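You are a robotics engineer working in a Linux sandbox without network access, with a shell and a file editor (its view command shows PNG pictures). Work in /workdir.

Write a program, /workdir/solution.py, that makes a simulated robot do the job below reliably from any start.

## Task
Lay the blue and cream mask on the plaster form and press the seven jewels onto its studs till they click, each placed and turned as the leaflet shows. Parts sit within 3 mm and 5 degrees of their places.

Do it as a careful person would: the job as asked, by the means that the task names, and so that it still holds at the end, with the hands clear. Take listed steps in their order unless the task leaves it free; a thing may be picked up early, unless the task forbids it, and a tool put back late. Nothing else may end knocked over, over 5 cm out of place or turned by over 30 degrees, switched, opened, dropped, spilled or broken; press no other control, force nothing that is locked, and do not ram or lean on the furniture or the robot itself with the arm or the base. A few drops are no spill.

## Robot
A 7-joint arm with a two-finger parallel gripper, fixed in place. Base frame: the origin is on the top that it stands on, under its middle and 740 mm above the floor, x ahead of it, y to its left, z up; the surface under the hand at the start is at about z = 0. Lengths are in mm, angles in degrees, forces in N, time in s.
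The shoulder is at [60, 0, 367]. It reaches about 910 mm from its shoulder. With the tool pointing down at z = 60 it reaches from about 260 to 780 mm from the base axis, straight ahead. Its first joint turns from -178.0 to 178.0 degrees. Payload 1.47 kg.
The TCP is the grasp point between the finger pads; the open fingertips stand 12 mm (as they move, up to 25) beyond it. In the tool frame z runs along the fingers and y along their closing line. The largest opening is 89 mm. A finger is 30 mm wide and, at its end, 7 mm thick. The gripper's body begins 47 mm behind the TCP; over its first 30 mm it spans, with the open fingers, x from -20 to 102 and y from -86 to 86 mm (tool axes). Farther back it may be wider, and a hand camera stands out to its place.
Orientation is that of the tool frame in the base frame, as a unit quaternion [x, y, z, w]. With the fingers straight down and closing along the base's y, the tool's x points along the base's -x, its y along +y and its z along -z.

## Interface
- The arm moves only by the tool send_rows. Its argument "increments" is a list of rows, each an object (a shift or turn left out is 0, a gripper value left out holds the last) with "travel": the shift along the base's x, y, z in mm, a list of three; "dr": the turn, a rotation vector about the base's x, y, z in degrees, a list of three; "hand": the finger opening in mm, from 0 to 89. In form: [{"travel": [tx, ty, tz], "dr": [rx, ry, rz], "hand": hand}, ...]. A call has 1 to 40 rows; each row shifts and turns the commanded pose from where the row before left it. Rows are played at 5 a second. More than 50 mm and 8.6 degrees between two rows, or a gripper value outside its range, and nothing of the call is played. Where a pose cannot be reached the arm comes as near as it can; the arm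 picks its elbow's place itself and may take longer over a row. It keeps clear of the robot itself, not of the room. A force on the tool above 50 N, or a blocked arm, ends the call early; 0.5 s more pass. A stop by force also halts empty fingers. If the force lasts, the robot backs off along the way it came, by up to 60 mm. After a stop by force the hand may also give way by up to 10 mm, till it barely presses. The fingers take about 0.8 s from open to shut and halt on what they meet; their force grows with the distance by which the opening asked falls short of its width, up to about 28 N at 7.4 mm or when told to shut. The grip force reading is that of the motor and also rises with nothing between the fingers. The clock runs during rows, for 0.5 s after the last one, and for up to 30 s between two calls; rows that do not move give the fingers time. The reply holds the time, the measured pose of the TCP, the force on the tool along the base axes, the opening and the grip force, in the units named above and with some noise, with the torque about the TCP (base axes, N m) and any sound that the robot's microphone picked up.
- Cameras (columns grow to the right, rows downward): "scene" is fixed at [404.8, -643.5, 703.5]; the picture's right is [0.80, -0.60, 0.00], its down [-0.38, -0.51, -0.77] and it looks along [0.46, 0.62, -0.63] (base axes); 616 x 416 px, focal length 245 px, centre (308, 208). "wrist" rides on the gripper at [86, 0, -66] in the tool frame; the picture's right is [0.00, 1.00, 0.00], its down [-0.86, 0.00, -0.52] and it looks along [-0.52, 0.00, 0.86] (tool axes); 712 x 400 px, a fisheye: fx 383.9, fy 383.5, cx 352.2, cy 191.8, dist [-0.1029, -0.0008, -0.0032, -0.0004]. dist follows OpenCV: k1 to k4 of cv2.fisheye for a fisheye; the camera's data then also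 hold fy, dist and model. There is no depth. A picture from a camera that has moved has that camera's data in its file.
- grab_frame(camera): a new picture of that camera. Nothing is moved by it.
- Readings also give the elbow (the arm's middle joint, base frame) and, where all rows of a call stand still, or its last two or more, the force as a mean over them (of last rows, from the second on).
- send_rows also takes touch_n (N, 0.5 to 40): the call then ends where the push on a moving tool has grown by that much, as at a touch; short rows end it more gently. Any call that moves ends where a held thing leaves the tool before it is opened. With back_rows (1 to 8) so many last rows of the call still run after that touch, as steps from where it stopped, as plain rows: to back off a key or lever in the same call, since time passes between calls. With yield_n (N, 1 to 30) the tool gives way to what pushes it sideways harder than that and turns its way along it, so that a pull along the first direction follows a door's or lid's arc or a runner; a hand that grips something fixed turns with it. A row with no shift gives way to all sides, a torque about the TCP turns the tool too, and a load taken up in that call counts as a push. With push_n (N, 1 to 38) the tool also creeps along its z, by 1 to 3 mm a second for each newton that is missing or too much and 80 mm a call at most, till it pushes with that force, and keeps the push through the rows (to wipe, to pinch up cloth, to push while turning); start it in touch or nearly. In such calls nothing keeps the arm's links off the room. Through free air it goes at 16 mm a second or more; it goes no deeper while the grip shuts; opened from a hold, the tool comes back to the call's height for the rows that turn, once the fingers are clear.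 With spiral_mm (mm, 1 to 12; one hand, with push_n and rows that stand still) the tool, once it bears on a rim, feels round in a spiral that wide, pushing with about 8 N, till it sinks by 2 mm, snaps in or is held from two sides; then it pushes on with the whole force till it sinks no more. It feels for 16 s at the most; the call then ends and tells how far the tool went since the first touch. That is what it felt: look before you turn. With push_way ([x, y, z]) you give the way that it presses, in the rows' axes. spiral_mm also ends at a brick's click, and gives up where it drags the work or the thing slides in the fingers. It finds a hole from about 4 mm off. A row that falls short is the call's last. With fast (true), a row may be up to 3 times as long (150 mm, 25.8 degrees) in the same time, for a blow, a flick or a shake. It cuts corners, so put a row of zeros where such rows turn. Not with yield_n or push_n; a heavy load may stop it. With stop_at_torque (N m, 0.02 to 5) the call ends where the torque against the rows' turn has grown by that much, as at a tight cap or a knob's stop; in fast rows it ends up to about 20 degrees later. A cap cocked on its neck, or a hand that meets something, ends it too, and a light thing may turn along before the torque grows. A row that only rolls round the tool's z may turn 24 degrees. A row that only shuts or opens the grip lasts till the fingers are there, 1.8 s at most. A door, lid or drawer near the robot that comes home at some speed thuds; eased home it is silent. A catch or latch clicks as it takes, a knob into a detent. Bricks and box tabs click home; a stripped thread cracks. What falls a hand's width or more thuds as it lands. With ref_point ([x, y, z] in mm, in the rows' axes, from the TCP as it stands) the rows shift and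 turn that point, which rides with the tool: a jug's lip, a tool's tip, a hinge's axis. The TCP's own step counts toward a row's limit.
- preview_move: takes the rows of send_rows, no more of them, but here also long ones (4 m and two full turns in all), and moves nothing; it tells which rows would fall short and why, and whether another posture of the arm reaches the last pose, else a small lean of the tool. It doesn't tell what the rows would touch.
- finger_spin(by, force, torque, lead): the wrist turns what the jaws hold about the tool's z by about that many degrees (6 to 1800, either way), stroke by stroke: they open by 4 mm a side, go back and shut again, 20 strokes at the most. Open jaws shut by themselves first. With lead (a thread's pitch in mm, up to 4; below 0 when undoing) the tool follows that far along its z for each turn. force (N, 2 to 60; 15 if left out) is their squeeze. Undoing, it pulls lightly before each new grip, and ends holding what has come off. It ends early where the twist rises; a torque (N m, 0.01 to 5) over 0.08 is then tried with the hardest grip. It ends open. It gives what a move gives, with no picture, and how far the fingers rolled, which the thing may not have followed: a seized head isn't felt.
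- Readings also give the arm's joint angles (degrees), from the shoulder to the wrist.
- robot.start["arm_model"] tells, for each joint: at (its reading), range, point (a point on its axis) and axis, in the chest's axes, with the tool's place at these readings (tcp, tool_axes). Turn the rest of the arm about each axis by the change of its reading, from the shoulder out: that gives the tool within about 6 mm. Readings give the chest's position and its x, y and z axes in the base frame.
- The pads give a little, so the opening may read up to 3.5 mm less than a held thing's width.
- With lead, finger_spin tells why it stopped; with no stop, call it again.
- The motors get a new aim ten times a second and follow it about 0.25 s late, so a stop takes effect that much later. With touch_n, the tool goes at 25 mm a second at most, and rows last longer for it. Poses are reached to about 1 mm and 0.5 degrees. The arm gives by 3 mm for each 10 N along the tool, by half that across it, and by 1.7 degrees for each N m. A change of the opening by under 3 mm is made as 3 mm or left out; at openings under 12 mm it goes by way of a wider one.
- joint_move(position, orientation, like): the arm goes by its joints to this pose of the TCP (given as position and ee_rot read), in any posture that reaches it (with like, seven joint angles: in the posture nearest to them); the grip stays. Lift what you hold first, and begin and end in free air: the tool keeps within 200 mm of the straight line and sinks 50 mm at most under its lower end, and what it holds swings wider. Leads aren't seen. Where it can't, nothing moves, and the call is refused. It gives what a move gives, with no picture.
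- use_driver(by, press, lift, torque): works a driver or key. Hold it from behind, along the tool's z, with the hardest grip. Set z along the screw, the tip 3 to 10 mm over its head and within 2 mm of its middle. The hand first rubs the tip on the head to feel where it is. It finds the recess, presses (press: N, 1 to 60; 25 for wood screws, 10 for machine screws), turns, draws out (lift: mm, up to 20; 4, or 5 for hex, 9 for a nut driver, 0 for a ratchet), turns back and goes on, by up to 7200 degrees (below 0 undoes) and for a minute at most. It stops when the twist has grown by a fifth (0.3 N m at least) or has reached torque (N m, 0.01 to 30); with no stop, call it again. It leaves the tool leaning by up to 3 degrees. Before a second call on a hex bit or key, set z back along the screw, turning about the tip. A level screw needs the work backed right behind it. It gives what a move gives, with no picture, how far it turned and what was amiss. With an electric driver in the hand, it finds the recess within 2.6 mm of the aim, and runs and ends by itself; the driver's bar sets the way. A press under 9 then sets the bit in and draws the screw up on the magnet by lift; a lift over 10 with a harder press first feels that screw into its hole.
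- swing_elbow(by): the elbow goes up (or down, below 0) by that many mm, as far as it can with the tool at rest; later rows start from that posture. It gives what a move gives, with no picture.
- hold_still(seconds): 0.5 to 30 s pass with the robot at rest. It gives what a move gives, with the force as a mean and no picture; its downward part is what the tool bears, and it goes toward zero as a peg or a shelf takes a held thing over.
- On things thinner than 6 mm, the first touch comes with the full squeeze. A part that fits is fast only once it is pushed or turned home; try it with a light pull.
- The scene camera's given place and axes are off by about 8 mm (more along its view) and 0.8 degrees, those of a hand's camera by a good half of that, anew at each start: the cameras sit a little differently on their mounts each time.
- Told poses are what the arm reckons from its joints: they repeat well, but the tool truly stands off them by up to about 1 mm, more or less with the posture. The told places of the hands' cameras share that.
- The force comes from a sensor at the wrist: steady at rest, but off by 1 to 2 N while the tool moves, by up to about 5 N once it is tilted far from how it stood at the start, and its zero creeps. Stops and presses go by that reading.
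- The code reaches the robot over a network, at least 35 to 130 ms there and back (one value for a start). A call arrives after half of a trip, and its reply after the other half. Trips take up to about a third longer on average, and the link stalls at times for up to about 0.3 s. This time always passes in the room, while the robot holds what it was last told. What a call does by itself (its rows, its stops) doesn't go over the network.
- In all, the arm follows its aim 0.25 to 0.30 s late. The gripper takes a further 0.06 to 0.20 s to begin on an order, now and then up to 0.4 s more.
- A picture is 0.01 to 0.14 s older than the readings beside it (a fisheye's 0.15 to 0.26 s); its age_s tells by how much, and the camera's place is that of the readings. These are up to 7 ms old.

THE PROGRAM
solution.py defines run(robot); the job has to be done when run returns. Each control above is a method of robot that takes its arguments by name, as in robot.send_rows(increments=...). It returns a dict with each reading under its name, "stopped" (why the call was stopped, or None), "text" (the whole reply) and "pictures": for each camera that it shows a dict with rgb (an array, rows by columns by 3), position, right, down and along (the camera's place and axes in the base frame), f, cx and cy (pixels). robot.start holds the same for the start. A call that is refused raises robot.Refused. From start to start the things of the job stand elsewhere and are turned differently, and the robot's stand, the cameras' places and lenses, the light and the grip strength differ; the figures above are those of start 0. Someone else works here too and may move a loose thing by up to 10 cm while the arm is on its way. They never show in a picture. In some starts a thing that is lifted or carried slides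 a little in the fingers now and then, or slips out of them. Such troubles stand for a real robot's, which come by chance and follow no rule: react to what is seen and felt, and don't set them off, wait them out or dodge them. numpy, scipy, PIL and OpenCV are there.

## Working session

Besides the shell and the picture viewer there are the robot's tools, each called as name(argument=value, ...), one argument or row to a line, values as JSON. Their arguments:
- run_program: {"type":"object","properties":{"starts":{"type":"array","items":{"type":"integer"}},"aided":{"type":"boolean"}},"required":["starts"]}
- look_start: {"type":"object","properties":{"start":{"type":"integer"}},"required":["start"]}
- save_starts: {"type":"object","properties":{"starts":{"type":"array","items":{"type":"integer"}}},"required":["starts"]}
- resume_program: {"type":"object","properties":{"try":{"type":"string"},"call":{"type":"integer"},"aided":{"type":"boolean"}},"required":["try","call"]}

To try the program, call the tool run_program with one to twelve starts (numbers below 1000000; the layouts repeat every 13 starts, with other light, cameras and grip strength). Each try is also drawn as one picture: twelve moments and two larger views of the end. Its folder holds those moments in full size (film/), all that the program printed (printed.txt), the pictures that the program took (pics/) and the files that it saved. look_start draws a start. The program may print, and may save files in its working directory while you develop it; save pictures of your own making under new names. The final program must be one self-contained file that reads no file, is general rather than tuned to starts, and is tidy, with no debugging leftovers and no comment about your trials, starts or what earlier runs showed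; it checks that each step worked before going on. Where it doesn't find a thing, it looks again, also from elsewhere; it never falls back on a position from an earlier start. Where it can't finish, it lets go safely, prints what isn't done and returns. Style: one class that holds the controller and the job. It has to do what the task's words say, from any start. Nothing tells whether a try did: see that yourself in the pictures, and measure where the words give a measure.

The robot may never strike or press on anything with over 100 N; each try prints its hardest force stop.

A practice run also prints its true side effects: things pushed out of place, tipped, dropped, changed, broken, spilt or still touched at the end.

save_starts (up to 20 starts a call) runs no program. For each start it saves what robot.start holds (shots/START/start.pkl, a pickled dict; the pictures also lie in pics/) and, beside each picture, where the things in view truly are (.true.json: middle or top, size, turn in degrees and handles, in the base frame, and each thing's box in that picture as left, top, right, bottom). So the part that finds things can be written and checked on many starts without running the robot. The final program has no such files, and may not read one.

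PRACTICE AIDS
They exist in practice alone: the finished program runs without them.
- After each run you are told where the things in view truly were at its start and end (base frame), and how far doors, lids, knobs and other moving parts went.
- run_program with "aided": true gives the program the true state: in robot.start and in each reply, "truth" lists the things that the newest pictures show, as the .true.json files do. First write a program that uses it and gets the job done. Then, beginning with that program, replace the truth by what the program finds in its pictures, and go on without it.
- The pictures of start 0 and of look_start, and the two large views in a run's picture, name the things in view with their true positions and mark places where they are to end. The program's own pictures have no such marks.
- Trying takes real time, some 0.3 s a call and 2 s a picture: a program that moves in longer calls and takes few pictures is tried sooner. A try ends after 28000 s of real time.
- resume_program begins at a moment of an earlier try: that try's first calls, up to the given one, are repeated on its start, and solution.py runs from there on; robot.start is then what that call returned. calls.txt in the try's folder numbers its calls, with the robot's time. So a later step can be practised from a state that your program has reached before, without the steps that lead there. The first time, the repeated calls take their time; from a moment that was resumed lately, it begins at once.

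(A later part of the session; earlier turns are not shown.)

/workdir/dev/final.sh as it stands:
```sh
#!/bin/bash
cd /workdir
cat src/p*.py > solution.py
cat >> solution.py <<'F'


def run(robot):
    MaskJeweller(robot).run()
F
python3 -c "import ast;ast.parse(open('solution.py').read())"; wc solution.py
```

```bash
cd /workdir; dev/final.sh; cmp solution.py dev/final_064.py && echo same; cat src/p5_jewels.py; cat src/p7_set.py
```

```text
  1925  12403 104087 solution.py
same

    # ------------------------------------------------------------------ finding the jewels

    def evidence(self, view, kind):
        """For and against each pixel being that jewel's cup and stone, or the mask's cream, blue and gold."""
        if (kind, "evidence") not in view.colours:
            main, gold = self.colour(view, kind), self.colour(view, "gold")
            if kind == "blue":
                main = main + sum(self.colour(view, name) for name in set(self.set.values()) - {"orange"})
                votes = [0.3 * self.colour(view, "pale") - main - self.colour(view, "board"), 2 * main + gold - 1,
                         cv2.GaussianBlur(2 * gold, (0, 0), 3)]
            else:
                other = sum(self.colour(view, name) for name in TINTS if name not in (kind, "gold", "orange", "pale"))
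                other[ndimage.binary_fill_holes(main > 0.5) & (main < 0.5)] = 0
                votes = [gold + 0.4 * self.colour(view, "orange") - other,
                         main + 0.3 * gold * (kind == "orange") - other]
            view.colours[kind, "evidence"] = np.dstack(votes) * view.seen[..., None]
        return view.colours[kind, "evidence"]

    def likeness(self, views, kind, poses, skin):
        """The area, in square mm a view, that speaks for the thing at each pose; and all its area."""
        middles, areas, paint = skin
        points, areas, total, whole = place(poses, middles), areas @ np.swapaxes(poses[:, :3, :3], 1, 2), 0, 0
        for view in views:
            sight = self.eye(view) - points
            span = np.linalg.norm(sight, axis=-1)
            facing = np.maximum((areas * sight).sum(-1), 0) * span.mean() ** 2 / span ** 3
            votes = sample(self.evidence(view, kind), self.project(view, points))[:, np.arange(len(paint)), paint]
            total, whole = total + (facing * votes).sum(1), whole + facing.sum(1)
        return total / len(views), whole / len(views)

    def fit_jewel(self, views, kind, pose, firm=LOOSE, level=None, spacing=0.8):
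        """The jewel's best pose near a guess, the area that speaks for it and that area's share."""
        skin, corners = jewel_skin(kind, spacing), jewel_corners(kind)

        def costs_of(steps):
            poses = nudged(pose, steps, JEWEL_MIDDLE)
            costs = 30 * np.sum((steps * firm) ** 2, 1) - self.likeness(views, kind, poses, skin)[0]
            return costs if level is None else costs + 4 * (place(poses, corners)[..., 2].min(1) - level) ** 2

        step, cost = least_cost(costs_of, 1 / np.hypot(np.repeat([1, 1 / 6], 3), firm), 0.3 * spacing)
        pose = nudged(pose, step, JEWEL_MIDDLE)
        area, whole = self.likeness(views, kind, pose[None], skin)
        return SimpleNamespace(kind=kind, pose=pose, level=level, score=-cost, share=area[0] / whole[0], doubt=1.0)

    def trace_rim(self, view, kind, pose):
        """An upright jewel's pose refined by its gold rim, if the view looks down on it."""
        if unit(place(inverse(pose), self.eye(view)))[2] < 0.9:
            return pose
        yellow = cv2.GaussianBlur(view.rgb[..., :2].min(-1) - view.rgb[..., 2], (0, 0), 0.6)
        rim = finer(outline(kind), 0.5)

        def moved(step):
            return pose @ frame(turn(Z, 4 * step[2]), [*step[:2], 0])

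        def cost(step):
            rings = rim + outward(rim) * (np.array([-1, 0, 1]) + step[3] - RIM_INSET)[:, None, None]
            pixels = self.project(view, place(moved(step), rings @ [X, Y] + RIM_HEIGHT * Z))
            return ndimage.map_coordinates(yellow, pixels.T[::-1], order=1).mean(0) @ [0.3, -1, 0.7]

        start = np.vstack([np.zeros(4), 0.4 * np.eye(4)])
        step = minimize(cost, start[0], method="Nelder-Mead",
                        options={"initial_simplex": start, "xatol": 0.01, "fatol": 0.01}).x
        return moved(step) if np.abs(step).max() < 2 else pose

    def blocks(self):
        """The form and the mask as arched blocks: their poses, their half sizes and their heights."""
        if self.laid:
            return [(self.form, FORM_HALF, FORM_TOP + JEWEL_HEIGHT + 6)]
        blocks = (self.form, FORM_HALF, FORM_TOP), (self.mask, np.add(MASK_HALF, 3), MASK_TOP + 6)
        return [block for block in blocks if block[0] is not None]

    def in_sight(self, view, points):
        """Which points on the floor are hidden neither by the form nor by the mask."""
        clear = True
        for pose, half, top in self.blocks():
            eye, local = place(inverse(pose), self.eye(view))[:2], place(inverse(pose), points)[..., :2]
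            shade = sample(self.covered(view, [place(pose, arched_block(half, top))]), self.project(view, points))
            clear &= (shade == 0) | ((local * np.sign(eye) > half) & (np.abs(eye) > half)).any(-1)
        return clear

    def jewel_tint(self, view):
        """How much each pixel shows a loose jewel: with the glints on its stone, without the mask's trim."""
        gold, stones = self.colour(view, "gold"), sum(self.colour(view, kind) for kind in SAME_AFTER)
        tint = np.maximum(gold + stones, ndimage.binary_fill_holes(gold + stones > 0.5) * self.colour(view, "pale"))
        if not self.laid:
            return tint
        collar = (BOSS_RADIUS + 1) * turn(Z, np.arange(0, 360, 30)) @ X
        bosses = self.covered(view, [place(self.mask, boss + np.vstack([collar, collar - 3 * Z])) for boss in BOSSES])
        jewels = self.covered(view, [place(self.seat(boss), 1.1 * jewel_corners(kind))
                                     for boss, kind in self.set.items()])
        size = 1 + 2 * int(3 * view.focus[0] / np.linalg.norm(self.eye(view) - place(self.mask, BOSSES[0])))
        stray = cv2.morphologyEx((stones + gold * (1 - bosses)) * (1 - jewels), cv2.MORPH_OPEN,
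                                 cv2.getStructuringElement(cv2.MORPH_ELLIPSE, (size, size)))
        return np.where(self.covered(view, [place(self.form, arched_block(FORM_HALF, FORM_TOP + 20))]), stray, tint)

    def spots_on(self, views, surface, shown):
        """Small patches of jewel colour on a grid of 2 mm, of which each view shows a part."""
        def mapped(images):
            return self.from_above(views, images, surface, shown)

        tint = mapped([self.jewel_tint(view) for view in views])
        stones = {kind: cv2.blur(mapped([self.colour(view, kind) for view in views]), (7, 7)) for kind in SAME_AFTER}
        near, round_it = cv2.GaussianBlur(tint, (0, 0), 2.2), cv2.GaussianBlur(tint, (0, 0), 10)
        peaks = (near == cv2.dilate(near, np.ones((15, 15)))) & (near > 0.3) & (near > 2.2 * round_it)
        spots = []
        for peak in zip(*np.nonzero(peaks)):
            kind = max(stones, key=lambda name: stones[name][peak])
            spots.append(SimpleNamespace(kind=kind if stones[kind][peak] > 0.25 else None, doubt=ROUGH,
                                         pose=frame(origin=surface[peak] - 4 * Z)))
        return spots

    def spot_jewels(self, views, centre, half):
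        """Jewels that are not yet known: on and round the board, or loose on the laid mask."""
        floor, free = self.work_floor(13, 2, centre, half)
        spots = self.spots_on(views, floor, [free & self.in_sight(view, floor) for view in views])
        if self.laid:
            x, y = np.meshgrid(*(np.arange(-reach, reach + 1, 2) for reach in FORM_HALF))
            spots += self.spots_on(views, place(self.form, np.dstack([x, y, FORM_TOP + arch(x) + 11])), repeat(True))
        return [spot for spot in spots
                if all(np.linalg.norm((spot.pose - other.pose)[:2, 3]) > 16 for other in self.loose)]

    def on_form(self, point):
        return self.laid and np.all(np.abs(place(inverse(self.form), point)[:2]) < FORM_HALF + 1)

    def jewel_near(self, views, spot, reach):
        """The middle of the jewel that the views show nearest to a spot."""
        steps = np.arange(-reach, reach + 1, 1.5)
        points = lattice(steps, steps, np.arange(-8, 9, 2)) + [*spot[:2], spot[2] if self.on_form(spot) else 11]
        votes = np.exp(-0.5 * np.sum((points - spot)[:, :2] ** 2, 1) / reach ** 2)
        for view in views:
            blur = 6 * view.focus[0] / np.linalg.norm(self.eye(view) - spot)
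            votes *= sample(cv2.GaussianBlur(self.jewel_tint(view), (0, 0), blur), self.project(view, points)) + 0.02
        return points[np.argmax(votes)]

    def identify(self, views, middle):
        """The jewel round a point: of which kind it is and how it rests on the board, the table or the mask."""
        guesses, sight = [], np.mean([unit(self.eye(view) - middle) for view in views], 0)
        outside = self.off_board(middle)
        levels = [None] if self.on_form(middle) else [0.0] * int(outside > -10) + [BOARD_TOP] * int(outside < 8)
        for kind, period in SAME_AFTER.items():
            lean, tilt, spin = lattice(np.arange(0, 360, 30), (0, 35, 90, 130, 180), np.arange(0, period or 1, 30)).T
            keep = (tilt % 180 > 0) | (lean == 0)
            rotations, tilt = (turn(Z, lean) @ turn(X, tilt) @ turn(Z, spin))[keep], tilt[keep]
            poses = frame(rotations, middle - rotations @ JEWEL_MIDDLE)
            lowest = place(poses, jewel_corners(kind))[..., 2].min(1)
            for level in levels:
                resting = poses if level is None else shifted(poses, np.outer(level - lowest, sight / sight[2]))
                areas = self.likeness(views, kind, resting, jewel_skin(kind, 2.5))[0]
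                for angle in np.unique(tilt):
                    best = np.argmax(np.where(tilt == angle, areas, -np.inf))
                    guesses.append((areas[best], kind, resting[best], level))
        fits = [self.fit_jewel(views, kind, pose, LOOSE, level, 1.8)
                for _, kind, pose, level in sorted(guesses, key=lambda guess: -guess[0])[:8]]
        best = max(fits, key=lambda fit: fit.score)
        return self.fit_jewel(views, best.kind, best.pose, LOOSE, best.level)

    def study(self, spot):
        """Replace a roughly known jewel by a measured one, or drop it if none is there."""
        middle, jewel = place(spot.pose, JEWEL_MIDDLE), None
        views = self.views_of(middle, 165, 10, 1)
        self.forget(spot)
        near = self.spot_jewels(views, spot.pose, (70, 70)) if views else []
        if near:
            spot = min(near, key=lambda other: np.linalg.norm(other.pose[:3, 3] - middle))
            middle = place(spot.pose, JEWEL_MIDDLE)
            self.loose.append(spot)
            views = self.views_of(middle, 165, 10, 3, views)
            self.forget(spot)
            if abs(self.off_board(middle)) < 25:
                self.measure_board(views)
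            jewel = self.identify(views, self.jewel_near(views, middle, 12))
        if jewel is not None and jewel.share > 0.27:
            if stands(jewel):
                pose = self.fit_jewel(views, jewel.kind, levelled(jewel.pose, jewel.level), 10 * LEVEL).pose
                jewel.pose = self.trace_rim(views[0], jewel.kind, pose)
            self.loose.append(jewel)

    def forget(self, jewel):
        self.loose = [other for other in self.loose if other is not jewel]

    def study_all(self):
        while any(jewel.doubt == ROUGH for jewel in self.loose):
            self.study(min((jewel for jewel in self.loose if jewel.doubt == ROUGH),
                           key=lambda jewel: np.linalg.norm(jewel.pose[:3, 3] - self.tool[:3, 3])))

    def find_jewel(self, kind):
        """A stray jewel on the mask, else a loose one of that kind, else one whose stone is hidden."""
        for attempt in range(4):
            self.study_all()
            found = ([jewel for jewel in self.loose if jewel.level is None]
                     or [jewel for jewel in self.loose if jewel.kind == kind]
                     or [jewel for jewel in self.loose if tilt_of(jewel.pose) > 110])
            if found:
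                return min(found, key=lambda jewel: tilt_of(jewel.pose))
            if attempt < 3:
                self.loose += self.spot_jewels(self.look_round(attempt), self.board, np.add(SEARCHED, 70 * attempt))
        raise RuntimeError(f"no {kind} jewel was found")

    # ------------------------------------------------------------------ standing a jewel up

    def come_over(self, jewel, grasp, opening):
        """Stand off a tool pose in a jewel's frame; the jewel's pose as seen from there, or None."""
        if not self.hover(jewel.pose @ grasp, opening):
            return None
        view = self.snap()
        steep = unit(self.eye(view) - jewel.pose[:3, 3])[2] > 0.6
        firm = np.r_[(0.01, 0.01, 10) if steep else np.full(3, 0.25), np.full(3, 10 if stands(jewel) else 0.2)]
        seen = self.fit_jewel([view], jewel.kind, jewel.pose, firm)
        return seen.pose if seen.share > 0.12 and gap_between(seen.pose, jewel.pose)[0] < 4 else None

    def take_jewel(self, jewel, grasp, hold):
        """Take a jewel by a grasp in its own frame; what is held, with its pose in the tool's frame, or None."""
        seen = self.come_over(jewel, grasp, hold.wide)
        if seen is None or not self.take(seen @ grasp, hold):
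            jewel.doubt, self.misses = ROUGH, self.misses + 1
            return None
        self.misses = 0
        self.forget(jewel)
        pose = inverse(self.tool) @ seen
        pose[1, 3] = inverse(grasp)[1, 3]
        self.load = place(pose, jewel_corners(jewel.kind)[::3])
        return SimpleNamespace(kind=jewel.kind, pose=pose, hold=hold)

    def lose_sight_of(self, kind, pose):
        """Note a jewel that was let go about there, to be looked for."""
        self.load = None
        self.loose.append(SimpleNamespace(kind=kind, pose=frame(origin=[*pose[:2, 3], BOARD_TOP]), doubt=ROUGH))

    def plan_righting(self, jewel, skip):
        """The grasp, and its hold, from which a swing of the hand best stands the jewel up, or None."""
        headings, widths, middles, skews = pinches(jewel.kind)
        way, pitch, aside, depth = lattice(np.flatnonzero(skews < 16), np.arange(-176, 180, 8),
                                           np.arange(-12, 13, 3), (-1, 0.5, 2, 3.5, 5, 7)).T
        way = way.astype(int)
        grasps = pinch_poses(hand_turn(headings[way], pitch), np.c_[middles[way], 0 * pitch + CUP_MIDDLE],
                             widths[way], aside, depth)
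        wall = np.linspace(-0.9, 0.9, 5)[:, None, None] * CUP_MIDDLE * grasps[:, 2, :3]
        cover = np.minimum(depth - wall[..., 2], 15 - np.abs(aside + wall[..., 0])).max(0)
        at_edge = np.array([[0], [1]])
        swing = np.clip(pitch - at_edge * np.sign(pitch) * TIPS_OFF, *SWING)
        poses, left, lean = jewel.pose @ grasps, np.abs(pitch - swing), np.radians(swing)
        fall = (depth * np.cos(lean) + (15 - aside * np.sign(lean)) * np.abs(np.sin(lean))
                - np.interp(left, (0, 40), (2.5, 7)) - at_edge * BOARD_TOP)
        below = np.max(-np.sign(pitch)[:, None] * (turn(Z, headings)[:, :2, 0] @ outline(jewel.kind).T)[way], 1)
< truncated lines 248-332 >
...d nearly touches, and how far the jewel would fall."""
        points, room = hand_shape(held.hold.width)
        jewel = self.height_over_floor(place(poses @ held.pose, jewel_skin(held.kind, 1.5)[0]), FRINGE + 0.3)
        way = np.minimum(jewel, self.height_over_floor(place(poses, points), room + 1.3))
        return shifted(poses, -way[:, None] * Z), jewel - way

    def plan_letting_go(self, held):
        """Tool poses, the best first, where the held jewel can be let go low so that it ends upright."""
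        upright = np.degrees(np.arctan2(-held.pose[0, 2], -held.pose[2, 2]))
        choices = self.poses_over_board(held, upright), self.poses_over_edge(held, upright)
        poses, costs = map(np.concatenate, zip(*choices))
        for batch in np.array_split(poses[np.argsort(costs)], 12):
            yield from batch[self.room_to_reach(batch, (held.hold.wide, held.hold.width), 0.5) > 0]

    def put_down(self, held):
        """Let the held jewel go at a free place."""
        goal = self.bring(held.hold, np.reshape(list(islice(self.plan_letting_go(held), 0, 120, 4)), (-1, 4, 4)), 25)
        if self.holds(held.hold):
            if goal is None:
                raise RuntimeError(f"there is no room to put the {held.kind} jewel down")
            on_board = inverse(self.board) @ goal
            self.measure_board([self.snap()])
            if self.glide(self.board @ on_board, 4.0, touch_n=6):
                self.settle_at(self.board @ on_board)
        self.lose_sight_of(held.kind, self.tool @ held.pose)
        self.release(held.hold.wide)

    def plan_toppling(self, jewel):
        """Tool poses along which the shut fingers tip a jewel over toward its socket, or None."""
        ahead, middle = -unit(jewel.pose[:3, 2] * [1, 1, 0]), place(jewel.pose, JEWEL_MIDDLE)
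        corners = place(jewel.pose, jewel_corners(jewel.kind))
        foot = np.r_[middle[:2], jewel.level] + (np.min((corners - middle) @ ahead) - FINGER) * ahead
        track = foot + TOPPLING @ [ahead, (corners[:, 2].max() - jewel.level) * Z]
        for aside, side in lattice((0, -7, 7), (90, 270)):
            poses = frame(hand_turn(azimuth(ahead) + side), track) @ frame(origin=(aside, 0, -fingertip(0)))
            if np.all(self.room_to_reach(poses, (0,), 1.0, [jewel]) > 0):
                return poses
        return None

    def topple(self, jewel, poses):
        """Push a jewel that lies on its side over."""
        seen = self.come_over(jewel, inverse(jewel.pose) @ poses[0], 0.0)
        if seen is not None:
            poses = shifted(poses, place(seen, JEWEL_MIDDLE) - place(jewel.pose, JEWEL_MIDDLE))
            self.glide(poses[0] @ frame(origin=-15 * Z), 10.0)
            if self.glide(poses[0], 4.0, touch_n=5):
                self.settle_at(poses[0])
                self.play(self.rows_through(poses[1:], 2.0), touch_n=6)
            self.back_off()
        self.forget(jewel)
        self.lose_sight_of(jewel.kind, jewel.pose)

    def stand_up(self, jewel):
        """Take a jewel that is tipped or hard to reach and put it down in the open, or push it over."""
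        grip = self.plan_righting(jewel, 4 * (self.misses // 2))
        push = self.plan_toppling(jewel) if 60 < tilt_of(jewel.pose) < 160 and jewel.level is not None else None
        if grip is None and push is None:
            grip = self.plan_lifting(jewel, 4 * (self.misses // 2))
        if push is not None and (grip is None or self.misses % 3 == 2):
            self.topple(jewel, push)
            self.misses += 1
        elif grip is not None:
            held = self.take_jewel(jewel, *grip)
            if held is not None:
                self.glide(shifted(self.tool, 25 * Z), 6.0)
                self.put_down(held)
        else:
            jewel.doubt = ROUGH

    # ------------------------------------------------------------------ setting a jewel

    def plan_setting(self, jewel, boss):
        """A grasp from above that suits both the jewel's place and its stud's, or None."""
        headings, widths, middles, skews = pinches(jewel.kind)
        square = np.flatnonzero((skews < 2) & (widths < widths.min() + 0.5) & (headings % 15 == 0))
        way, aside, height = lattice(square, (0, -3, 3, -6, 6, -9, 9), (2.5, 3.3, 4.2)).T
        way, width = way.astype(int), widths[square].mean()
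        grasps = pinch_poses(hand_turn(headings[way]), np.c_[middles[way], height], widths[way], aside, 0.0)
        taking = self.room_to_reach(jewel.pose @ grasps, (width + JEWEL_PLAY, width), 1.5, [jewel])
        setting = self.room_to_reach(self.mask @ frame(origin=BOSSES[boss]) @ grasps, (width + STUD_PLAY, width), -1.5)
        spin = wrapped(headings[way][None, :] - headings[way][:, None])
        alike = ((spin % (SAME_AFTER[jewel.kind] or 15) == 0) & (aside[:, None] == aside) & (height[:, None] == height))
        inward = [np.abs(wrapped(azimuth(poses[:, :3, 0]) - azimuth(poses[:, :3, 3] - SHOULDER))) / 300
                  for poses in (jewel.pose @ grasps, self.mask @ grasps)]
        merit = ((np.minimum(taking - height, 0) - inward[0])[:, None]
                 + 2 * np.minimum(setting, 2) - inward[1] - np.abs(aside) / 4 - 0.7 * height)
        best = np.unravel_index(np.argmax(np.where(alike, merit, -np.inf)), merit.shape)
        if not alike[best] or not np.isfinite(merit[best]):
            return None
        return SimpleNamespace(grasp=grasps[best[0]], hold=jewel_hold(width, 1.6), spin=frame(turn(Z, -spin[best])))

    def slide(self, earlier, later, held):
        """How far, in mm across the line of sight, the held jewel has moved between two pictures."""
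        inside = self.covered(earlier, [place(earlier.tool @ held.pose, jewel_corners(held.kind))])
        pixels = np.argwhere(cv2.erode(inside, np.ones((5, 5))) * earlier.seen > 0)[:, ::-1]
        shifts = lattice(np.arange(-3, 4), np.arange(-20, 21))
        before = sample(tint_slopes(earlier.rgb), pixels)
        after = sample(tint_slopes(later.rgb), pixels + shifts[:, None])
        alike = (before * after).sum((1, 2)) / np.linalg.norm(after, axis=(1, 2))
        span = np.linalg.norm(place(held.pose, JEWEL_MIDDLE) - LENS)
        return np.linalg.norm(shifts[np.argmax(alike)]) * span / earlier.focus[0]

    def short_of(self, home):
        """How far the tool, along its fingers, is short of a pose."""
        return -(inverse(home) @ self.tool)[2, 3]

    def press(self, home, forces):
        """Come down toward a tool pose and press ever harder till the click comes; then ease off."""
        start, self.clicked, steps = home @ frame(origin=-(STUD_HEIGHT + 2.5) * Z), False, []
        if not self.glide(start, 3.0, touch_n=7):
            return
        self.settle_at(start)
        way = home @ frame(origin=-PROUD * Z), shifted(home, self.sway) @ frame(origin=2 * Z)
        self.play(self.rows_through(way, 1.0), touch_n=5)
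        for force in forces:
            self.play([{}] * 8, push_n=force, yield_n=1)
            steps.append(force)
            if self.clicked or self.short_of(home) < -GIVE:
                break
        for force in (*steps[-2::-1], 3):
            self.play([{}] * 5, push_n=force, yield_n=1)
        if -GIVE < self.short_of(home) < -PROUDEST:
            # A form that overhangs the board has tipped: let it back gently, and follow it in the next press.
            self.sway = (self.tool - home)[:3, 3]
            self.glide(home @ frame(origin=-PROUD / 2 * Z), 1.0)

    def feel_for_stud(self, home):
        """Rub a jewel that has met the top of its stud round in a small circle till it drops on."""
        dropped = min(self.short_of(home) - 0.8, PROUDEST)
        for pose in shifted(self.tool, 1.4 * turn(Z, np.arange(0, 361, 60)) @ X):
            self.play(self.rows_through([pose], 0.7) + [{}], push_n=6)
            if self.short_of(home) < dropped:
                break
        self.play([{}] * 5, push_n=3, yield_n=1)

    def seat(self, boss):
        return self.mask @ frame(origin=BOSSES[boss])

    def mount_jewel(self, held, boss, grasp):
        """Carry a jewel to its stud and leave it there; else put it down. True if it is on the stud."""
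        taken, self.sway = self.snap(), 0 * Z
        self.glide(shifted(self.tool, 25 * Z), 6.0)
        if self.bring(held.hold, self.seat(boss) @ grasp, 14) is not None:
            view = self.snap()
            seat = self.seat_in(view, boss)
            if self.slide(taken, view, held) >= 1.2:
                print(f"The {held.kind} jewel has shifted in the fingers and is taken anew.")
            elif seat is not None:
                self.press(seat @ grasp, SEATING)
                if PROUDEST < self.short_of(seat @ grasp) < STUD_HEIGHT + 0.5:
                    self.feel_for_stud(seat @ grasp)
                if self.short_of(seat @ grasp) < PERCHED:
                    self.set[boss] = held.kind
                    self.release(held.hold.width + STUD_PLAY)
                    return True
        if self.holds(held.hold):
            self.back_off(25)
            self.put_down(held)
        else:
            self.lose_sight_of(held.kind, self.tool @ held.pose)
        return False

    def seen_on_stud(self, view, boss, seat):
        """The pose of the jewel that sits about at a seat; None if it is not there."""
        seen = self.fit_jewel([view], self.set[boss], seat, np.array([0.1, 0.1, 10, 10, 10, 0.02]))
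        return seen.pose if seen.share > 0.17 else None

    def seat_in(self, view, boss):
        """A jewel's seat as a picture shows it, or None if the mask is not about where it was."""
        mask = None if view is None else self.measure_mask([view], self.mask, 20 * LEVEL)
        return None if mask is None or gap_between(mask, self.mask)[0] > 8 else mask @ frame(origin=BOSSES[boss])

    def check_fit(self, boss):
        """Measure from close above how far, in mm and degrees, a jewel is off; gives its seat if it is on its stud."""
        self.spread(WIDE_OPEN)
        view, kind = self.look(self.seat(boss)[:3, 3], 150), self.set[boss]
        seat = self.seat_in(view, boss)
        if seat is None:
            return None
        seat = seat @ frame(origin=(0 if self.clicked else PROUD) * Z)
        seen = self.seen_on_stud(view, boss, seat)
        if seen is None:
            return None
        off = inverse(seat) @ self.trace_rim(view, kind, seen)
        self.misfits[boss] = np.linalg.norm(off[:3, 3]), azimuth(off[:3, 0]) * bool(SAME_AFTER[kind])
        return seat if self.misfits[boss][0] < TOLERANCE[0] else None

    def true_up(self, boss, grasp, hold):
        """Turn a jewel that is still loose on its stud till it lies as in the leaflet; false if it is not on."""
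        hold = hold._replace(wide=hold.width + STUD_PLAY)
        for turns_left in (3, 2, 1, 0):
            seat = self.check_fit(boss)
            if seat is None or self.clicked or abs(self.misfits[boss][1]) < 1.7 or not turns_left:
                return seat is not None
            seen = seat @ frame(turn(Z, self.misfits[boss][1]))
            if self.hover(seen @ grasp, hold.wide) and self.take(seen @ grasp, hold):
                self.glide(seat @ inverse(seen) @ self.tool)
                self.release(hold.wide)

    def click_home(self, boss, grasp):
        """Press on a jewel's stone with the shut fingers."""
        on_stone = frame(grasp[:3, :3], (JEWEL_HEIGHT + fingertip(0)) * Z)
        seat = self.seat_in(self.snap(), boss) if self.hover(self.seat(boss) @ on_stone, 0.0) else None
        if seat is not None:
            self.press(seat @ on_stone, CLICKING)
            self.back_off()

    def fasten(self, boss, grasp, hold):
        """Make a jewel fast on its stud; one that will not click counts as a stray."""
        for tries_left in (2, 1, 0):
            if self.true_up(boss, grasp, hold) and not self.clicked:
                self.click_home(boss, grasp)
            if not self.clicked and not tries_left:
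                del self.set[boss]
            self.inspect()
            if self.clicked or boss not in self.set:
                return

    def inspect(self):
        """Check the mask and the jewels on and beside it; a jewel that is gone is to be set again."""
        views = self.lay_mask()
        for boss in list(self.set):
            if all(self.seen_on_stud(view, boss, self.seat(boss)) is None for view in views):
                self.lose_sight_of(self.set.pop(boss), self.seat(boss))
        self.loose += self.spot_jewels(views, self.form, (130, 90))

    def set_jewel(self, kind, boss):
        """Do the next thing that brings a jewel of that kind onto its stud."""
        jewel = self.find_jewel(kind)
        ready = jewel.kind == kind and stands(jewel) and self.misses % 4 < 2
        plan = self.plan_setting(jewel, boss) if ready else None
        if plan is None:
            self.awkward += [jewel.pose[:3, 3]] if stands(jewel) else []
            self.stand_up(jewel)
            return
        held = self.take_jewel(jewel, plan.grasp, plan.hold)
        if held is not None:
            grasp = inverse(held.pose @ plan.spin)
            if self.mount_jewel(held, boss, grasp):
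                self.fasten(boss, grasp, held.hold)
            else:
                self.inspect()

    # ------------------------------------------------------------------ the job

    def work(self):
        self.survey()
        self.study_all()
        self.lay_mask()
        attempts = [0] * len(BOSSES)
        while len(self.set) < len(LEAFLET):
            kind, boss = next(step for step in LEAFLET if step[1] not in self.set)
            if attempts[boss] == 20:
                raise RuntimeError(f"the next {kind} jewel could not be brought onto its stud")
            self.set_jewel(kind, boss)
            attempts[boss] += 1

    def withdraw(self):
        """Set down whatever is still held and take the hand well clear of the work."""
        if self.load is not None:
            self.glide(shifted(self.tool, -self.tool[2, 3] * Z), 5.0, touch_n=4)
            self.release(min(self.opening + JEWEL_PLAY, WIDE_OPEN))
        self.glide(shifted(self.tool, max(180 - self.tool[2, 3], 0) * Z))

    def faults(self):
        """What is not as the leaflet shows it."""
        faults = [] if self.laid else ["the mask is not on the form"]
        for kind, boss in LEAFLET:
            if boss not in self.set:
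                faults.append(f"stud {boss + 1} lacks its {kind} jewel")
            elif np.any(np.abs(self.misfits.get(boss, (0, 0))) > TOLERANCE):
                faults.append(f"the {kind} jewel on stud {boss + 1} sits askew")
        return faults

    def run(self):
        try:
            self.work()
        except Exception as trouble:
            print(f"Stopped: {trouble}.")
        self.withdraw()
        faults = self.faults()
        print(f"Not done: {'; '.join(faults)}." if faults else "Done: the mask is on the form with all seven jewels.")
```

```bash
cd /workdir; cat src/p0_head.py src/p1_init.py
```

```text
"""Lay the mask on the plaster form and press the seven jewels onto its studs.

Lengths are in mm, angles in degrees, forces in N. Poses are 4x4 matrices in the
base frame. The form's and the mask's frames have x along the arch, y toward the
brow and their origin under the middle. A jewel's frame has its origin in the
mouth of its socket and z toward the stone.
"""
import re
from collections import namedtuple
from contextlib import suppress
from copy import copy
from itertools import accumulate, chain, islice, repeat
from types import SimpleNamespace

import cv2
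import numpy as np
from scipy import ndimage
from scipy.interpolate import CubicSpline
from scipy.optimize import least_squares, minimize
from scipy.spatial.transform import Rotation

X, Y, Z = np.eye(3)

# The robot.
SHOULDER = np.array([60.0, 0.0, 0.0])
LENS = np.array([86.0, 0.0, -66.0])
SIGHT = np.array([-0.5173, 0.0, 0.8558])
STAND_PLATE = ((-135, -130, 62), (138, 208, 101))
STAND_POSTS = ((60, 0, 68, 420), (0, 0, 115, 65), (-115, 168, 36, 1200))
WIDE_OPEN, FINGER = 89.0, 7.0
# The outline of a wide open finger as the hand camera sees it: the ends of its straight runs, in the tool frame.
FINGER_OUTLINE = (((10, 45.02, 11.2), (-12, 45.09, 11.2)), ((-15, 44.91, 8), (-15, 44.93, -15)),
                  ((15.8, 52.2, -3), (15.8, 52.14, 9)), ((14.48, 51, 11.5), (14.48, 48, 11.5)))
OVERLOOK, HOVER, PACE = 470.0, 40.0, 35.0

# The board, the leaflet, the form and the mask.
BOARD_HALF = np.array([400.0, 130.0])
BOARD_TOP = 9.0
SEARCHED, WALL_BEHIND = (540, 270), 400.0
LEAFLET_HALF, LEAFLET_TOP, LEAFLET_LEAN = 210.0, 265.0, 27.0
ARCH_RADIUS = 150.0
FORM_HALF = np.array([95.0, 53.0])
FORM_TOP = 46.0
FORM_EYE, EYE_HALF, EYE_SLANT, EYE_HEIGHT, NOSE_HEIGHT = np.array([39.0, -6.3]), (21.0, 10.0), 10.0, 8.0, 9.5
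MASK_HALF, MASK_TOP, MASK_END = (95.0, 47.0), 35.4, 92.3
MASK_SEAT = np.array([0.0, 1.6, 13.7])
CHEEK, CHEEK_FREE = (52.0, -7.0), 80.3
BOSS_RADIUS, STUD_RADIUS, STUD_HEIGHT = 6.3, 2.0, 4.7
BOSSES = np.array([[0, 23, 36.3], [39, 18, 33.35], [-39, 18, 33.35], [77, 15, 20.5],
                   [-77, 15, 20.5], [54, -32, 30.0], [-54, -32, 30.0]])
# Right-hand edges of the gold lines: x, y, the side the gold is on, the colour beside it.
MASK_LINES = (
    ((2, 8, 15, 24, 40, 60, 76, 90), (41.5, 36.4, 32.4, 29.9, 28.8, 29.8, 32.6, 37.9), 1, "blue"),
    ((3, 10, 20, 32, 50, 70, 90), (-0.3, 4.7, 8.1, 9.5, 8.1, 3.4, -3.0), -1, "blue"),
    ((20, 30, 40, 52, 64, 75, 84, 90), (-34.4, -38.1, -42.6, -44.5, -41.6, -32.9, -20.9, -15.3), -1, "cream"),
    ((17, 24, 33, 43, 53, 61), (-7.4, -0.6, 3.8, 5.1, 3.2, -1.0), -1, "cream"),
    ((18, 26, 35, 45, 53, 61), (-15.7, -19.7, -21.2, -19.9, -16.1, -8.8), 1, "cream"))

# The jewels: rings (share of the outline, height) of the gold cup and of the stone.
CUP_RINGS = ((1.0, 0.0), (1.0, 7.8), (0.92, 8.1))
STONE_RINGS = ((0.92, 8.1), (0.83, 10.6), (0.66, 12.6), (0.45, 14.0))
JEWEL_HEIGHT, JEWEL_MIDDLE = 14.0, np.array([0.0, 0.0, 6.0])
CUP_MIDDLE, RIM_HEIGHT, RIM_INSET, FRINGE = 4.0, 8.0, 0.45, 0.4
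UPRIGHT, ROUGH = 12.0, 8.0
JEWEL_PLAY, STUD_PLAY = 12.0, 5.0
SWING, TIPS_OFF, OVERHANG = (-63.0, 38.0), 74.0, 2.8
# The track of a fingertip that tips a jewel over: the way ahead, and the share of its height.
TOPPLING = np.array([[-4, 0.58], [0, 0.58], [8.5, 0.89], [18, 0.91]])
# The pushes that slip a jewel over its stud and that click it home, and how far the work may give under them.
SEATING, CLICKING, GIVE = (10,), (10, 19, 28, 38), 12.0
# How proud a jewel stands before the click: as a rule, at the most, and when it has missed its stud.
PROUD, PROUDEST, PERCHED = 1.2, 1.8, 2.8
TOLERANCE = (3.0, 5.0)
SAME_AFTER = {"red": 360, "green": 180, "purple": 0, "orange": 90}
# The leaflet's steps: which jewel goes on which boss, with its axes along the mask's.
LEAFLET = (("red", 0), ("green", 1), ("green", 2), ("purple", 3), ("purple", 4),
           ("orange", 5), ("orange", 6))

# How a thing is held: the opening before, its width, the opening asked, the readings that mean it is held,
# and how much deeper the fingertips feel for its foot before they shut.
Hold = namedtuple("Hold", "wide width shut least most deeper", defaults=[0.0])
CHEEK_HOLD, STUD_HOLD = Hold(WIDE_OPEN, 77.5, 73.5, 74.5, 81.0), Hold(10.0, 4.0, 0.0, 2.5, 14.0, 4.0)

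# How firmly a fit holds on to its guess: pixels for each mm of shift and degree of turn.
LOOSE = np.full(6, 0.01)
LEVEL = np.array([0.01, 0.01, 1.0, 1.0, 1.0, 0.01])

# Each colour is a run of tints (log red/green, log blue/green), with the plaster as white.
BOARD_TINT = np.array([-0.11, 0.0, 0.03])
TINTS = {"board": ((-0.12, 0.04), (-0.1, -0.02)), "pale": ((0.0, 0.0), (0.02, -0.05)),
         "wood": ((0.08, -0.15), (0.2, -0.36)), "blue": ((-0.18, 0.32), (-0.7, 0.75)),
         "gold": ((0.16, -0.62), (0.3, -1.3)), "orange": ((0.44, -0.6), (0.52, -2.0)),
         "red": ((0.55, 0.0), (2.0, 1.0)), "green": ((-0.4, -0.3), (-2.0, -0.5)),
         "purple": ((0.24, 0.36), (1.0, 1.5))}


def first(results):
    """The first of the results that is not None."""
    return next((result for result in results if result is not None), None)


def unit(v):
    v = np.asarray(v, float)
    return v / (np.linalg.norm(v, axis=-1, keepdims=True) + 1e-12)


def turn(axis, degrees):
    """Rotation matrix, or a stack of them, about an axis."""
    return Rotation.from_rotvec(unit(axis) * np.radians(degrees)[..., None]).as_matrix()


def turn_vector(matrix):
    return np.degrees(Rotation.from_matrix(matrix).as_rotvec())


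def frame(rotation=np.eye(3), origin=(0, 0, 0)):
    rotation, origin = np.asarray(rotation, float), np.asarray(origin, float)
    pose = np.zeros(np.broadcast_shapes(rotation.shape[:-2], origin.shape[:-1]) + (4, 4))
    pose[..., :3, :3], pose[..., :3, 3], pose[..., 3, 3] = rotation, origin, 1
    return pose


def inverse(pose):
    return np.linalg.inv(pose)


def place(pose, points):
    """Points of a frame (or of each of a stack of frames) in the frame above it."""
    points = np.asarray(points, float)
    if pose.ndim == 2 or points.ndim == 1:
        return (points @ np.swapaxes(pose[..., :3, :3], -1, -2)) + pose[..., :3, 3]
    return points @ np.swapaxes(pose[..., :3, :3], -1, -2) + pose[..., None, :3, 3]


def shifted(pose, shift):
    return frame(pose[..., :3, :3], pose[..., :3, 3] + shift)


def nudged(pose, step, pivot=(0, 0, 0)):
    """The pose after a shift and a turn (six numbers, base axes) about its point pivot."""
    step = np.asarray(step, float)
    rotation = Rotation.from_rotvec(np.radians(step[..., 3:])).as_matrix() @ pose[:3, :3]
    return frame(rotation, place(pose, pivot) + step[..., :3] - rotation @ np.asarray(pivot, float))


def levelled(pose, height):
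    """The pose set level at a height."""
    return frame(turn(Z, azimuth(pose[:3, 0])), [*pose[:2, 3], height])


def gap_between(a, b):
    """Distance and angle between two poses."""
    return (np.linalg.norm(a[:3, 3] - b[:3, 3]),
            np.linalg.norm(turn_vector(a[:3, :3] @ b[:3, :3].T)))


def azimuth(v):
    return np.degrees(np.arctan2(v[..., 1], v[..., 0]))


def tilt_of(pose):
    return np.degrees(np.arccos(np.clip(pose[..., 2, 2], -1, 1)))


def wrapped(degrees, period=360):
    return (degrees + period / 2) % period - period / 2


def hand_turn(heading, dip=0.0):
    """Fingers down with the camera toward heading; dip lowers the camera's side."""
    heading, dip = np.broadcast_arrays(np.asarray(heading, float), np.asarray(dip, float))
    return turn(Z, heading) @ np.diag([1.0, -1.0, -1.0]) @ turn(Y, -dip)


def lattice(*axes):
    return np.stack(np.meshgrid(*axes, indexing="ij"), -1).reshape(-1, len(axes)).astype(float)


def box_distance(points, low, high):
    beyond = np.maximum(np.subtract(low, points), points - np.asarray(high))
    return np.linalg.norm(np.maximum(beyond, 0), axis=-1) + np.minimum(beyond.max(-1), 0)


def arch(x):
    return np.sqrt(ARCH_RADIUS ** 2 - np.minimum(np.square(x), 1e4)) - ARCH_RADIUS


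def nose(x, y):
    return np.interp(y, (-36, 3), (NOSE_HEIGHT, 0)) * np.interp(np.abs(x), (3, 16), (1, 0))


def form_distance(points):
    """Distance from points of the form's frame to the form and its eyes."""
    x, y, z = np.abs(points[..., 0]), points[..., 1], points[..., 2]
    above = z - FORM_TOP - arch(x) - nose(x, y)
    u, v = np.moveaxis((np.stack([x, y], -1) - FORM_EYE) @ turn(Z, EYE_SLANT)[:2, :2], -1, 0)
    eyes = (np.abs(v) - EYE_HALF[1] * (1 - (u / EYE_HALF[0]) ** 2)) / np.hypot(1, u / EYE_HALF[0])
    block = np.max([x - FORM_HALF[0], np.abs(y) - FORM_HALF[1], above], 0)
    return np.minimum(block, np.maximum(eyes, above - EYE_HEIGHT))


def mask_distance(points, jewels):
    """Distance from points of the mask's frame to the mask, its bosses and its jewels."""
    x, y, z = np.abs(points[..., 0]), points[..., 1], points[..., 2]
    parts = [np.max([x - MASK_HALF[0], np.abs(y) - MASK_HALF[1], z - MASK_TOP - arch(x) - nose(x, y)], 0)]
    for boss in BOSSES[BOSSES[:, 0] >= 0]:
        aside, above = np.hypot(x - boss[0], y - boss[1]), z - boss[2]
        parts += [np.maximum(aside - BOSS_RADIUS, above), np.maximum(aside - STUD_RADIUS, above - STUD_HEIGHT)]
    return np.min(parts + [jewel_distance(points - BOSSES[boss], kind) - 0.5 for boss, kind in jewels.items()], 0)


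def jewel_distance(points, kind):
    """Distance from points of a jewel's frame to the prism round it."""
    ways = turn(Z, np.arange(0, 360, 22.5))[:, :2, 0].T
    aside = (points[..., :2] @ ways - (outline(kind) @ ways).max(0)).max(-1)
    return np.maximum(aside, np.abs(points[..., 2] - JEWEL_HEIGHT / 2) - JEWEL_HEIGHT / 2)


def fingertip(opening):
    """How far the fingertips stand beyond the TCP; they swing on 55 mm links."""
    return np.sqrt(55 ** 2 - (opening / 2 - 9) ** 2) - 30


def hand_shape(opening):
    """Points on the hand in the tool frame, and the room each of them needs."""
    half, tip, spread = opening / 2, fingertip(opening), 0.37 * (opening - 30)
    pads = lattice(np.linspace(-15, 15, 7), (half, half + FINGER), tip - np.array([0, 5, 10, 18, 28]))
    ribs = lattice((-9, 0, 9), (half + 11,), tip - np.array([16, 26]))
    links = np.vstack([lattice((-15, 15), (y,), (z,)) for y, z in np.linspace(
        (half + 18, tip - 38), (62 + spread, -50 - spread), 4)])
    body = np.vstack([lattice((back, 0, front), np.linspace(-side, side, 5), (z,)) for z, back, front, side in (
        (-47, -22, 30, 50), (-80, -28, 33, 50), (-115, -33, 36, 48), (-155, -38, 38, 55),
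        (-200, -38, 38, 38), (-250, -42, 42, 42))])
    fittings = np.vstack([lattice((-55,), (-17, 17), (-76, -98, -120)),
                          lattice((70, 86, 102), (-16, 16), (-58, -80, -100))])
    fingers = np.vstack([pads, ribs, links])
    room = np.r_[np.zeros(len(pads)), np.ones(len(ribs)), np.full(len(links), 3.0)]
    return (np.vstack([fingers, fingers * [1, -1, 1], body, fittings]),
            np.r_[room, room, np.full(len(body) + len(fittings), 6.0)])


def finer(ring, spacing):
    """A closed line with points put in between its corners."""
    return np.vstack([np.linspace(a, b, int(np.linalg.norm(b - a) / spacing + 0.5) or 1, endpoint=False)
                      for a, b in zip(ring, np.roll(ring, -1, 0))])


def outward(ring):
    """The normals of an anticlockwise closed line."""
    return unit(np.roll(ring, -1, 0) - np.roll(ring, 1, 0))[:, ::-1] * [1, -1]


def outline(kind):
    """A jewel's outline from above, anticlockwise."""
    if kind == "orange":
        corner = np.array([[8, 5.5], [5.5, 8]])
        return np.vstack([corner, corner[::-1] * [-1, 1], -corner, corner[::-1] * [1, -1]])
    if kind == "green":
        along = np.linspace(1, -1, 15)[:-1]
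        side = np.c_[14 * along, 8.5 * (1 - along ** 2)]
        return np.vstack([side, -side])
    if kind == "red":
        start = np.arccos(10.5 / 19.5)
        angles = np.pi / 2 + np.linspace(start, 2 * np.pi - start, 19)
        return np.vstack([[0, 19.5], 10.5 * np.c_[np.cos(angles), np.sin(angles)]]) - [0, 1.4]
    angles = np.radians(np.arange(0, 360, 15))
    return 9.5 * np.c_[np.cos(angles), np.sin(angles)]


def pinched(corners, lines, sharpness):
    """For jaws that close on a body along each of the lines: its width, and where each jaw meets it."""
    along = corners @ lines.T
    weights = np.exp(sharpness * np.array([along - along.max(0), along.min(0) - along]))
    near, far = (weight.T @ corners / weight.sum(0)[:, None] for weight in weights)
    return np.ptp(along, axis=0), near, far


def pinches(kind):
    """For hand headings round a jewel: the width held, the middle of the contacts and their skew."""
    headings = np.arange(0, 360, 7.5)
    widths, near, far = pinched(outline(kind), turn(Z, headings)[:, :2, 1], 4)
    return headings, widths, (near + far) / 2, np.abs(wrapped(azimuth(near - far) - headings - 90))


def pinch_poses(rotations, contacts, widths, aside, depth):
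    """Tool poses whose pads meet the contacts that far aside of their middle and behind their tips."""
    on_pad = np.c_[aside, 0 * aside, fingertip(widths) - depth]
    return frame(rotations, contacts - np.einsum("nij,nj->ni", rotations, on_pad))


def cheek_grasps():
    """Grasps across the mask's cheeks in its own frame, the squarest first."""
    pitch, side, heading = lattice((0, -10, 10, -20, 20, -30, 30), (-1, 1), (0, 180)).T
    dip = np.degrees(np.arcsin(CHEEK[0] / ARCH_RADIUS)) * side * np.cos(np.radians(heading)) + pitch
    contacts = np.c_[side * CHEEK[0], 0 * side + CHEEK[1], 0 * side + MASK_TOP + arch(CHEEK[0])]
    return pinch_poses(hand_turn(heading, dip), contacts, 0 * side + CHEEK_HOLD.width, 0 * side, 7.0)


def stud_grasps(bosses):
    """Grasps, in the mask's frame, of the studs of those of the bosses that stand free enough."""
    boss, heading = lattice([boss for boss in bosses if abs(BOSSES[boss, 0]) < 60], np.arange(0, 360, 30)).T
    return frame(hand_turn(heading), BOSSES[boss.astype(int)] + (1.0 + fingertip(STUD_HOLD.width)) * Z)


def jewel_hold(width, doubt, play=JEWEL_PLAY):
    return Hold(width + play, width, 0.0, width - doubt, width + doubt)


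def jewel_corners(kind):
    edge = outline(kind)
    return np.vstack([np.c_[edge * share, np.full(len(edge), z)] for share, z in CUP_RINGS + STONE_RINGS[1:]])


def jewel_skin(kind, spacing):
    """Patches of a jewel, less its blurred fringe: their middles, their areas as vectors, and which are stone."""
    edge = finer(outline(kind), spacing)
    edge -= FRINGE * outward(edge)
    profile = np.array([(0.3, 0.0), *CUP_RINGS, *STONE_RINGS[1:], (0.0, JEWEL_HEIGHT)])
    profile[:, 1] = np.clip(profile[:, 1], FRINGE, JEWEL_HEIGHT - FRINGE)
    rings = np.vstack([np.linspace(a, b, int(np.hypot(*(b - a) * [9, 1]) / spacing) + 1, endpoint=False)
                       for a, b in zip(profile, profile[1:])] + [profile[-1]])
    net = np.array([np.c_[edge * share, np.full(len(edge), z)] for share, z in rings])
    onward = np.roll(net, -1, 1)
    middles = ((net + onward)[1:] + (net + onward)[:-1]).reshape(-1, 3) / 4
    areas = np.cross(onward[1:] - net[:-1], net[1:] - onward[:-1]).reshape(-1, 3) / 2
    return middles, areas, (middles[:, 2] > CUP_RINGS[-1][1]).astype(int)


def stands(jewel):
    """Whether a measured jewel stands upright on the board or the table."""
    return jewel.level is not None and tilt_of(jewel.pose) < UPRIGHT


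def letting_go_cost(tilt, fall, at_edge):
    """How bad it is to let a jewel go at that tilt and that high, on the flat or at the board's edge."""
    flat = np.interp(tilt, (0, 35, 55, 95, 105), (0, 1, 9, 9, 20))
    return np.where(at_edge, 3 + np.abs(tilt - TIPS_OFF) / 4, flat) + np.maximum(fall, 0) / 3


def tint_slopes(rgb):
    """How the tint changes from pixel to pixel, whatever the light."""
    log = np.log(cv2.GaussianBlur(rgb, (0, 0), 0.8) + 6)
    return np.dstack(np.gradient(log[..., [0, 2]] - log[..., 1:2], axis=(0, 1)))


def sample(image, pixels):
    """An image's values between its pixels; 0 outside it."""
    pixels = np.asarray(pixels, np.float32)
    flat = pixels.reshape(-1, 2)
    flat = np.resize(flat, (len(flat) // 1000 + 1, 1000, 2))
    values = cv2.remap(image, flat, None, cv2.INTER_LINEAR).reshape(-1, *image.shape[2:])
    return values[:pixels.size // 2].reshape(pixels.shape[:-1] + image.shape[2:])


def floor_grid(pose, half, cell):
    """Rows and columns of points on the table, along a pose's axes."""
    x, y = np.meshgrid(*(np.arange(-reach, reach + 1, cell) for reach in half))
    return place(levelled(pose, 0), np.stack([x, y, 0 * x], -1))


def best_spot(layers, floor, stencil, radius, yaws):
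    """The level pose where a stencil fits the layers best, and its score in square mm."""
    across, down = floor[0, 1] - floor[0, 0], floor[1, 0] - floor[0, 0]
    cell = np.linalg.norm(across)
    steps = np.arange(-int(radius / cell), int(radius / cell) + 1)
    offsets = steps[None, :, None] * across + steps[:, None, None] * down
    best = (None, -np.inf)
    for yaw in yaws:
        x, y, _ = np.moveaxis(offsets @ turn(Z, yaw), -1, 0)
        score = sum(cv2.filter2D(layer, -1, np.float32(kernel), borderType=cv2.BORDER_CONSTANT)
                    for layer, kernel in zip(layers, stencil(x, y))) * cell ** 2
        if score.max() > best[1]:
            best = (frame(turn(Z, yaw), floor[np.unravel_index(score.argmax(), score.shape)]), score.max())
    return best


def least_cost(costs_of, scale, probe):
    """The six numbers near 0 for which a grainy cost is least, and that cost."""
    probes = probe * np.vstack([np.eye(6), -np.eye(6)])

    def smoothed(step):
        costs = costs_of((step + probes) * scale)
        return costs.mean(), (costs[:6] - costs[6:]) / (2 * probe)

    found = minimize(smoothed, np.zeros(6), jac=True, method="L-BFGS-B",
                     options={"maxfun": 30, "maxls": 5, "ftol": 1e-5})
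    return found.x * scale, found.fun


def colour_chart():
    """How much each tint from -2 to 2, in steps of 0.02, belongs to each colour."""
    steps = np.linspace(-2, 2, 201)
    tints, away = np.stack(np.meshgrid(steps, steps), -1), []
    for start, end in np.array(list(TINTS.values())):
        along = np.clip((tints - start) @ (end - start) / np.sum((end - start) ** 2), 0, 1)
        away.append(np.linalg.norm(tints - start - along[..., None] * (end - start), axis=-1))
    share = np.exp(-np.array(away) / (0.015 + 0.04 * np.minimum(np.linalg.norm(tints, axis=-1), 0.7)))
    return dict(zip(TINTS, np.float32(share / share.sum(0))))


def silhouette(corners, eye, spacing):
    """Points along the outline of a convex body as seen from eye, and their ways onward."""
    sight = corners - eye
    ahead = unit(sight.mean(0))
    right = unit(np.cross(ahead, [0.3, 0.9, 0.1]))
    flat = np.c_[sight @ right, sight @ np.cross(ahead, right)] / (sight @ ahead)[:, None]
    ring = corners[cv2.convexHull(np.float32(1000 * flat), returnPoints=False)[:, 0]]
    sides = np.roll(ring, -1, 0) - ring
    ends = np.cumsum(np.linalg.norm(sides, axis=1))
    marks = np.arange(spacing / 2, ends[-1], spacing)
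    side = np.searchsorted(ends, marks)
    return ring[side] + sides[side] - unit(sides[side]) * (ends[side] - marks)[:, None], sides[side]


def arched_block(half, top):
    corners = lattice(np.linspace(-1, 1, 39) * half[0], (-half[1], half[1]), (0, 1))
    corners[:, 2] *= top + arch(corners[:, 0])
    return corners


def form_edges(eye):
    return (*silhouette(arched_block(FORM_HALF, FORM_TOP), eye, 3.0), None)


def board_rim(spacing):
    return finer(BOARD_HALF * [[1, 1], [-1, 1], [-1, -1], [1, -1]], spacing) @ [X, Y] + BOARD_TOP * Z


def board_edges(eye):
    rim = board_rim(10.0)
    return rim, rim - np.roll(rim, -1, 0), None


def finger_edges(eye):
    runs = [np.linspace(a, b, int(np.linalg.norm(np.subtract(b, a)) / 2) + 2) for a, b in FINGER_OUTLINE]
    points, onward = np.vstack(runs), np.vstack([np.gradient(run, axis=0) for run in runs])
    return (np.vstack([points, points * [1, -1, 1]]), np.vstack([onward, onward * [-1, 1, -1]]),
            np.full((2 * len(points), 3), -0.6))


def mask_line(index, x):
    return np.interp(np.abs(x), *MASK_LINES[index][:2])


def mask_corners():
    """Points round the mask's rim."""
    x = np.tile(np.linspace(-1, 1, 19) * MASK_HALF[0], 2)
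    return np.c_[x, np.r_[mask_line(0, x[:19]) + 5, mask_line(2, x[19:]) - 2], MASK_TOP - 2 + arch(x)]


def mask_skin(spacing):
    """Patches of the mask's face: their middles, their areas as vectors, and which are cream, blue or gold."""
    x, y = lattice(np.arange(spacing / 2, MASK_END, spacing), np.arange(-45, 42, spacing)).T
    brow, band, chin, lid, bag = (mask_line(index, x) for index in range(len(MASK_LINES)))
    blue = (y > band) & (y < brow)
    cream = (y < band - 4) & (y > chin) & (x > 12) & ~((y < lid) & (y > bag) & (x < 63))
    patches = [np.c_[x, y, blue][blue | cream]]
    for index, (xs, _, side, _) in enumerate(MASK_LINES):
        x = np.arange(xs[0], xs[-1], spacing)
        patches.append(np.c_[x, mask_line(index, x) + 1.5 * side, 0 * x + 2])
    x, y, paint = np.vstack([np.vstack(patches) * [side, 1, 1] for side in (1, -1)]).T
    areas = spacing ** 2 * np.c_[x / (ARCH_RADIUS + arch(x)), 0 * x, x ** 0]
    return np.c_[x, y, MASK_TOP + arch(x)], areas, paint.astype(int)


def mask_edges(eye):
    """The mask's gold edges that face the eye, each run with the gold on its left."""
    beside, runs = {"blue": (1.0, 0.0, -0.5), "cream": (0.2, 0.0, -1.0)}, []
    for xs, ys, side, colour in MASK_LINES:
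        x, line = np.arange(xs[0], xs[-1] + 0.1, 2.0), CubicSpline(xs, ys)
        runs.append((np.c_[x, line(x), MASK_TOP + arch(x)], side * np.c_[x ** 0, line(x, 1), -x / ARCH_RADIUS], colour))
    y = np.arange(0, 27, 2.0)
    runs.append((np.c_[0 * y + MASK_END, y, 0 * y + MASK_TOP + arch(MASK_END)], np.outer(y ** 0, -Y), "blue"))
    runs += [(points * [-1, 1, 1], onward * [1, -1, -1], colour) for points, onward, colour in runs]
    runs = [(points[shown], onward[shown], colour) for points, onward, colour in runs
            for shown in [(unit(eye - points) * unit(points * [1, 0, 0] + ARCH_RADIUS * Z)).sum(1) > 0.3]]
    spokes = turn(Z, np.arange(0, 360, 15.0)) @ X
    for boss in BOSSES:
        far = spokes[spokes @ unit((boss - eye) * [1, 1, 0]) > 0.1]
        runs.append((boss + BOSS_RADIUS * far, np.cross(Z, far), "blue" if boss[1] > 0 else "cream"))
    return (np.vstack([run[0] for run in runs]), np.vstack([run[1] for run in runs]),
            np.vstack([np.tile(beside[run[2]], (len(run[0]), 1)) for run in runs]))


class MaskJeweller:
    """Finds the parts with the hand camera, lays the mask and sets the jewels."""

    def __init__(self, robot):
        self.robot = robot
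        model, chest = robot.start["arm_model"], np.array(robot.start["chest position"], float)
        self.arm = SimpleNamespace(
            zero=np.array(model["at"], float), ranges=np.array(model["range"]),
            points=np.array(model["point"]) + chest, axes=unit(model["axis"]),
            tool=frame(np.transpose(model["tool_axes"]), np.array(model["tcp"]) + chest))
        self.board = self.leaflet = self.form = self.mask = self.load = None
        self.loose, self.set, self.misfits, self.laid, self.misses = [], {}, {}, False, 0
        self.camera, self.calibrated = frame(np.transpose([Y, np.cross(SIGHT, Y), SIGHT]), LENS), False
        self.white, self.overview, self.awkward = None, [], []
        self.chart, self.clicked, self.sway = colour_chart(), False, 0 * Z
        self.note(robot.start)
```

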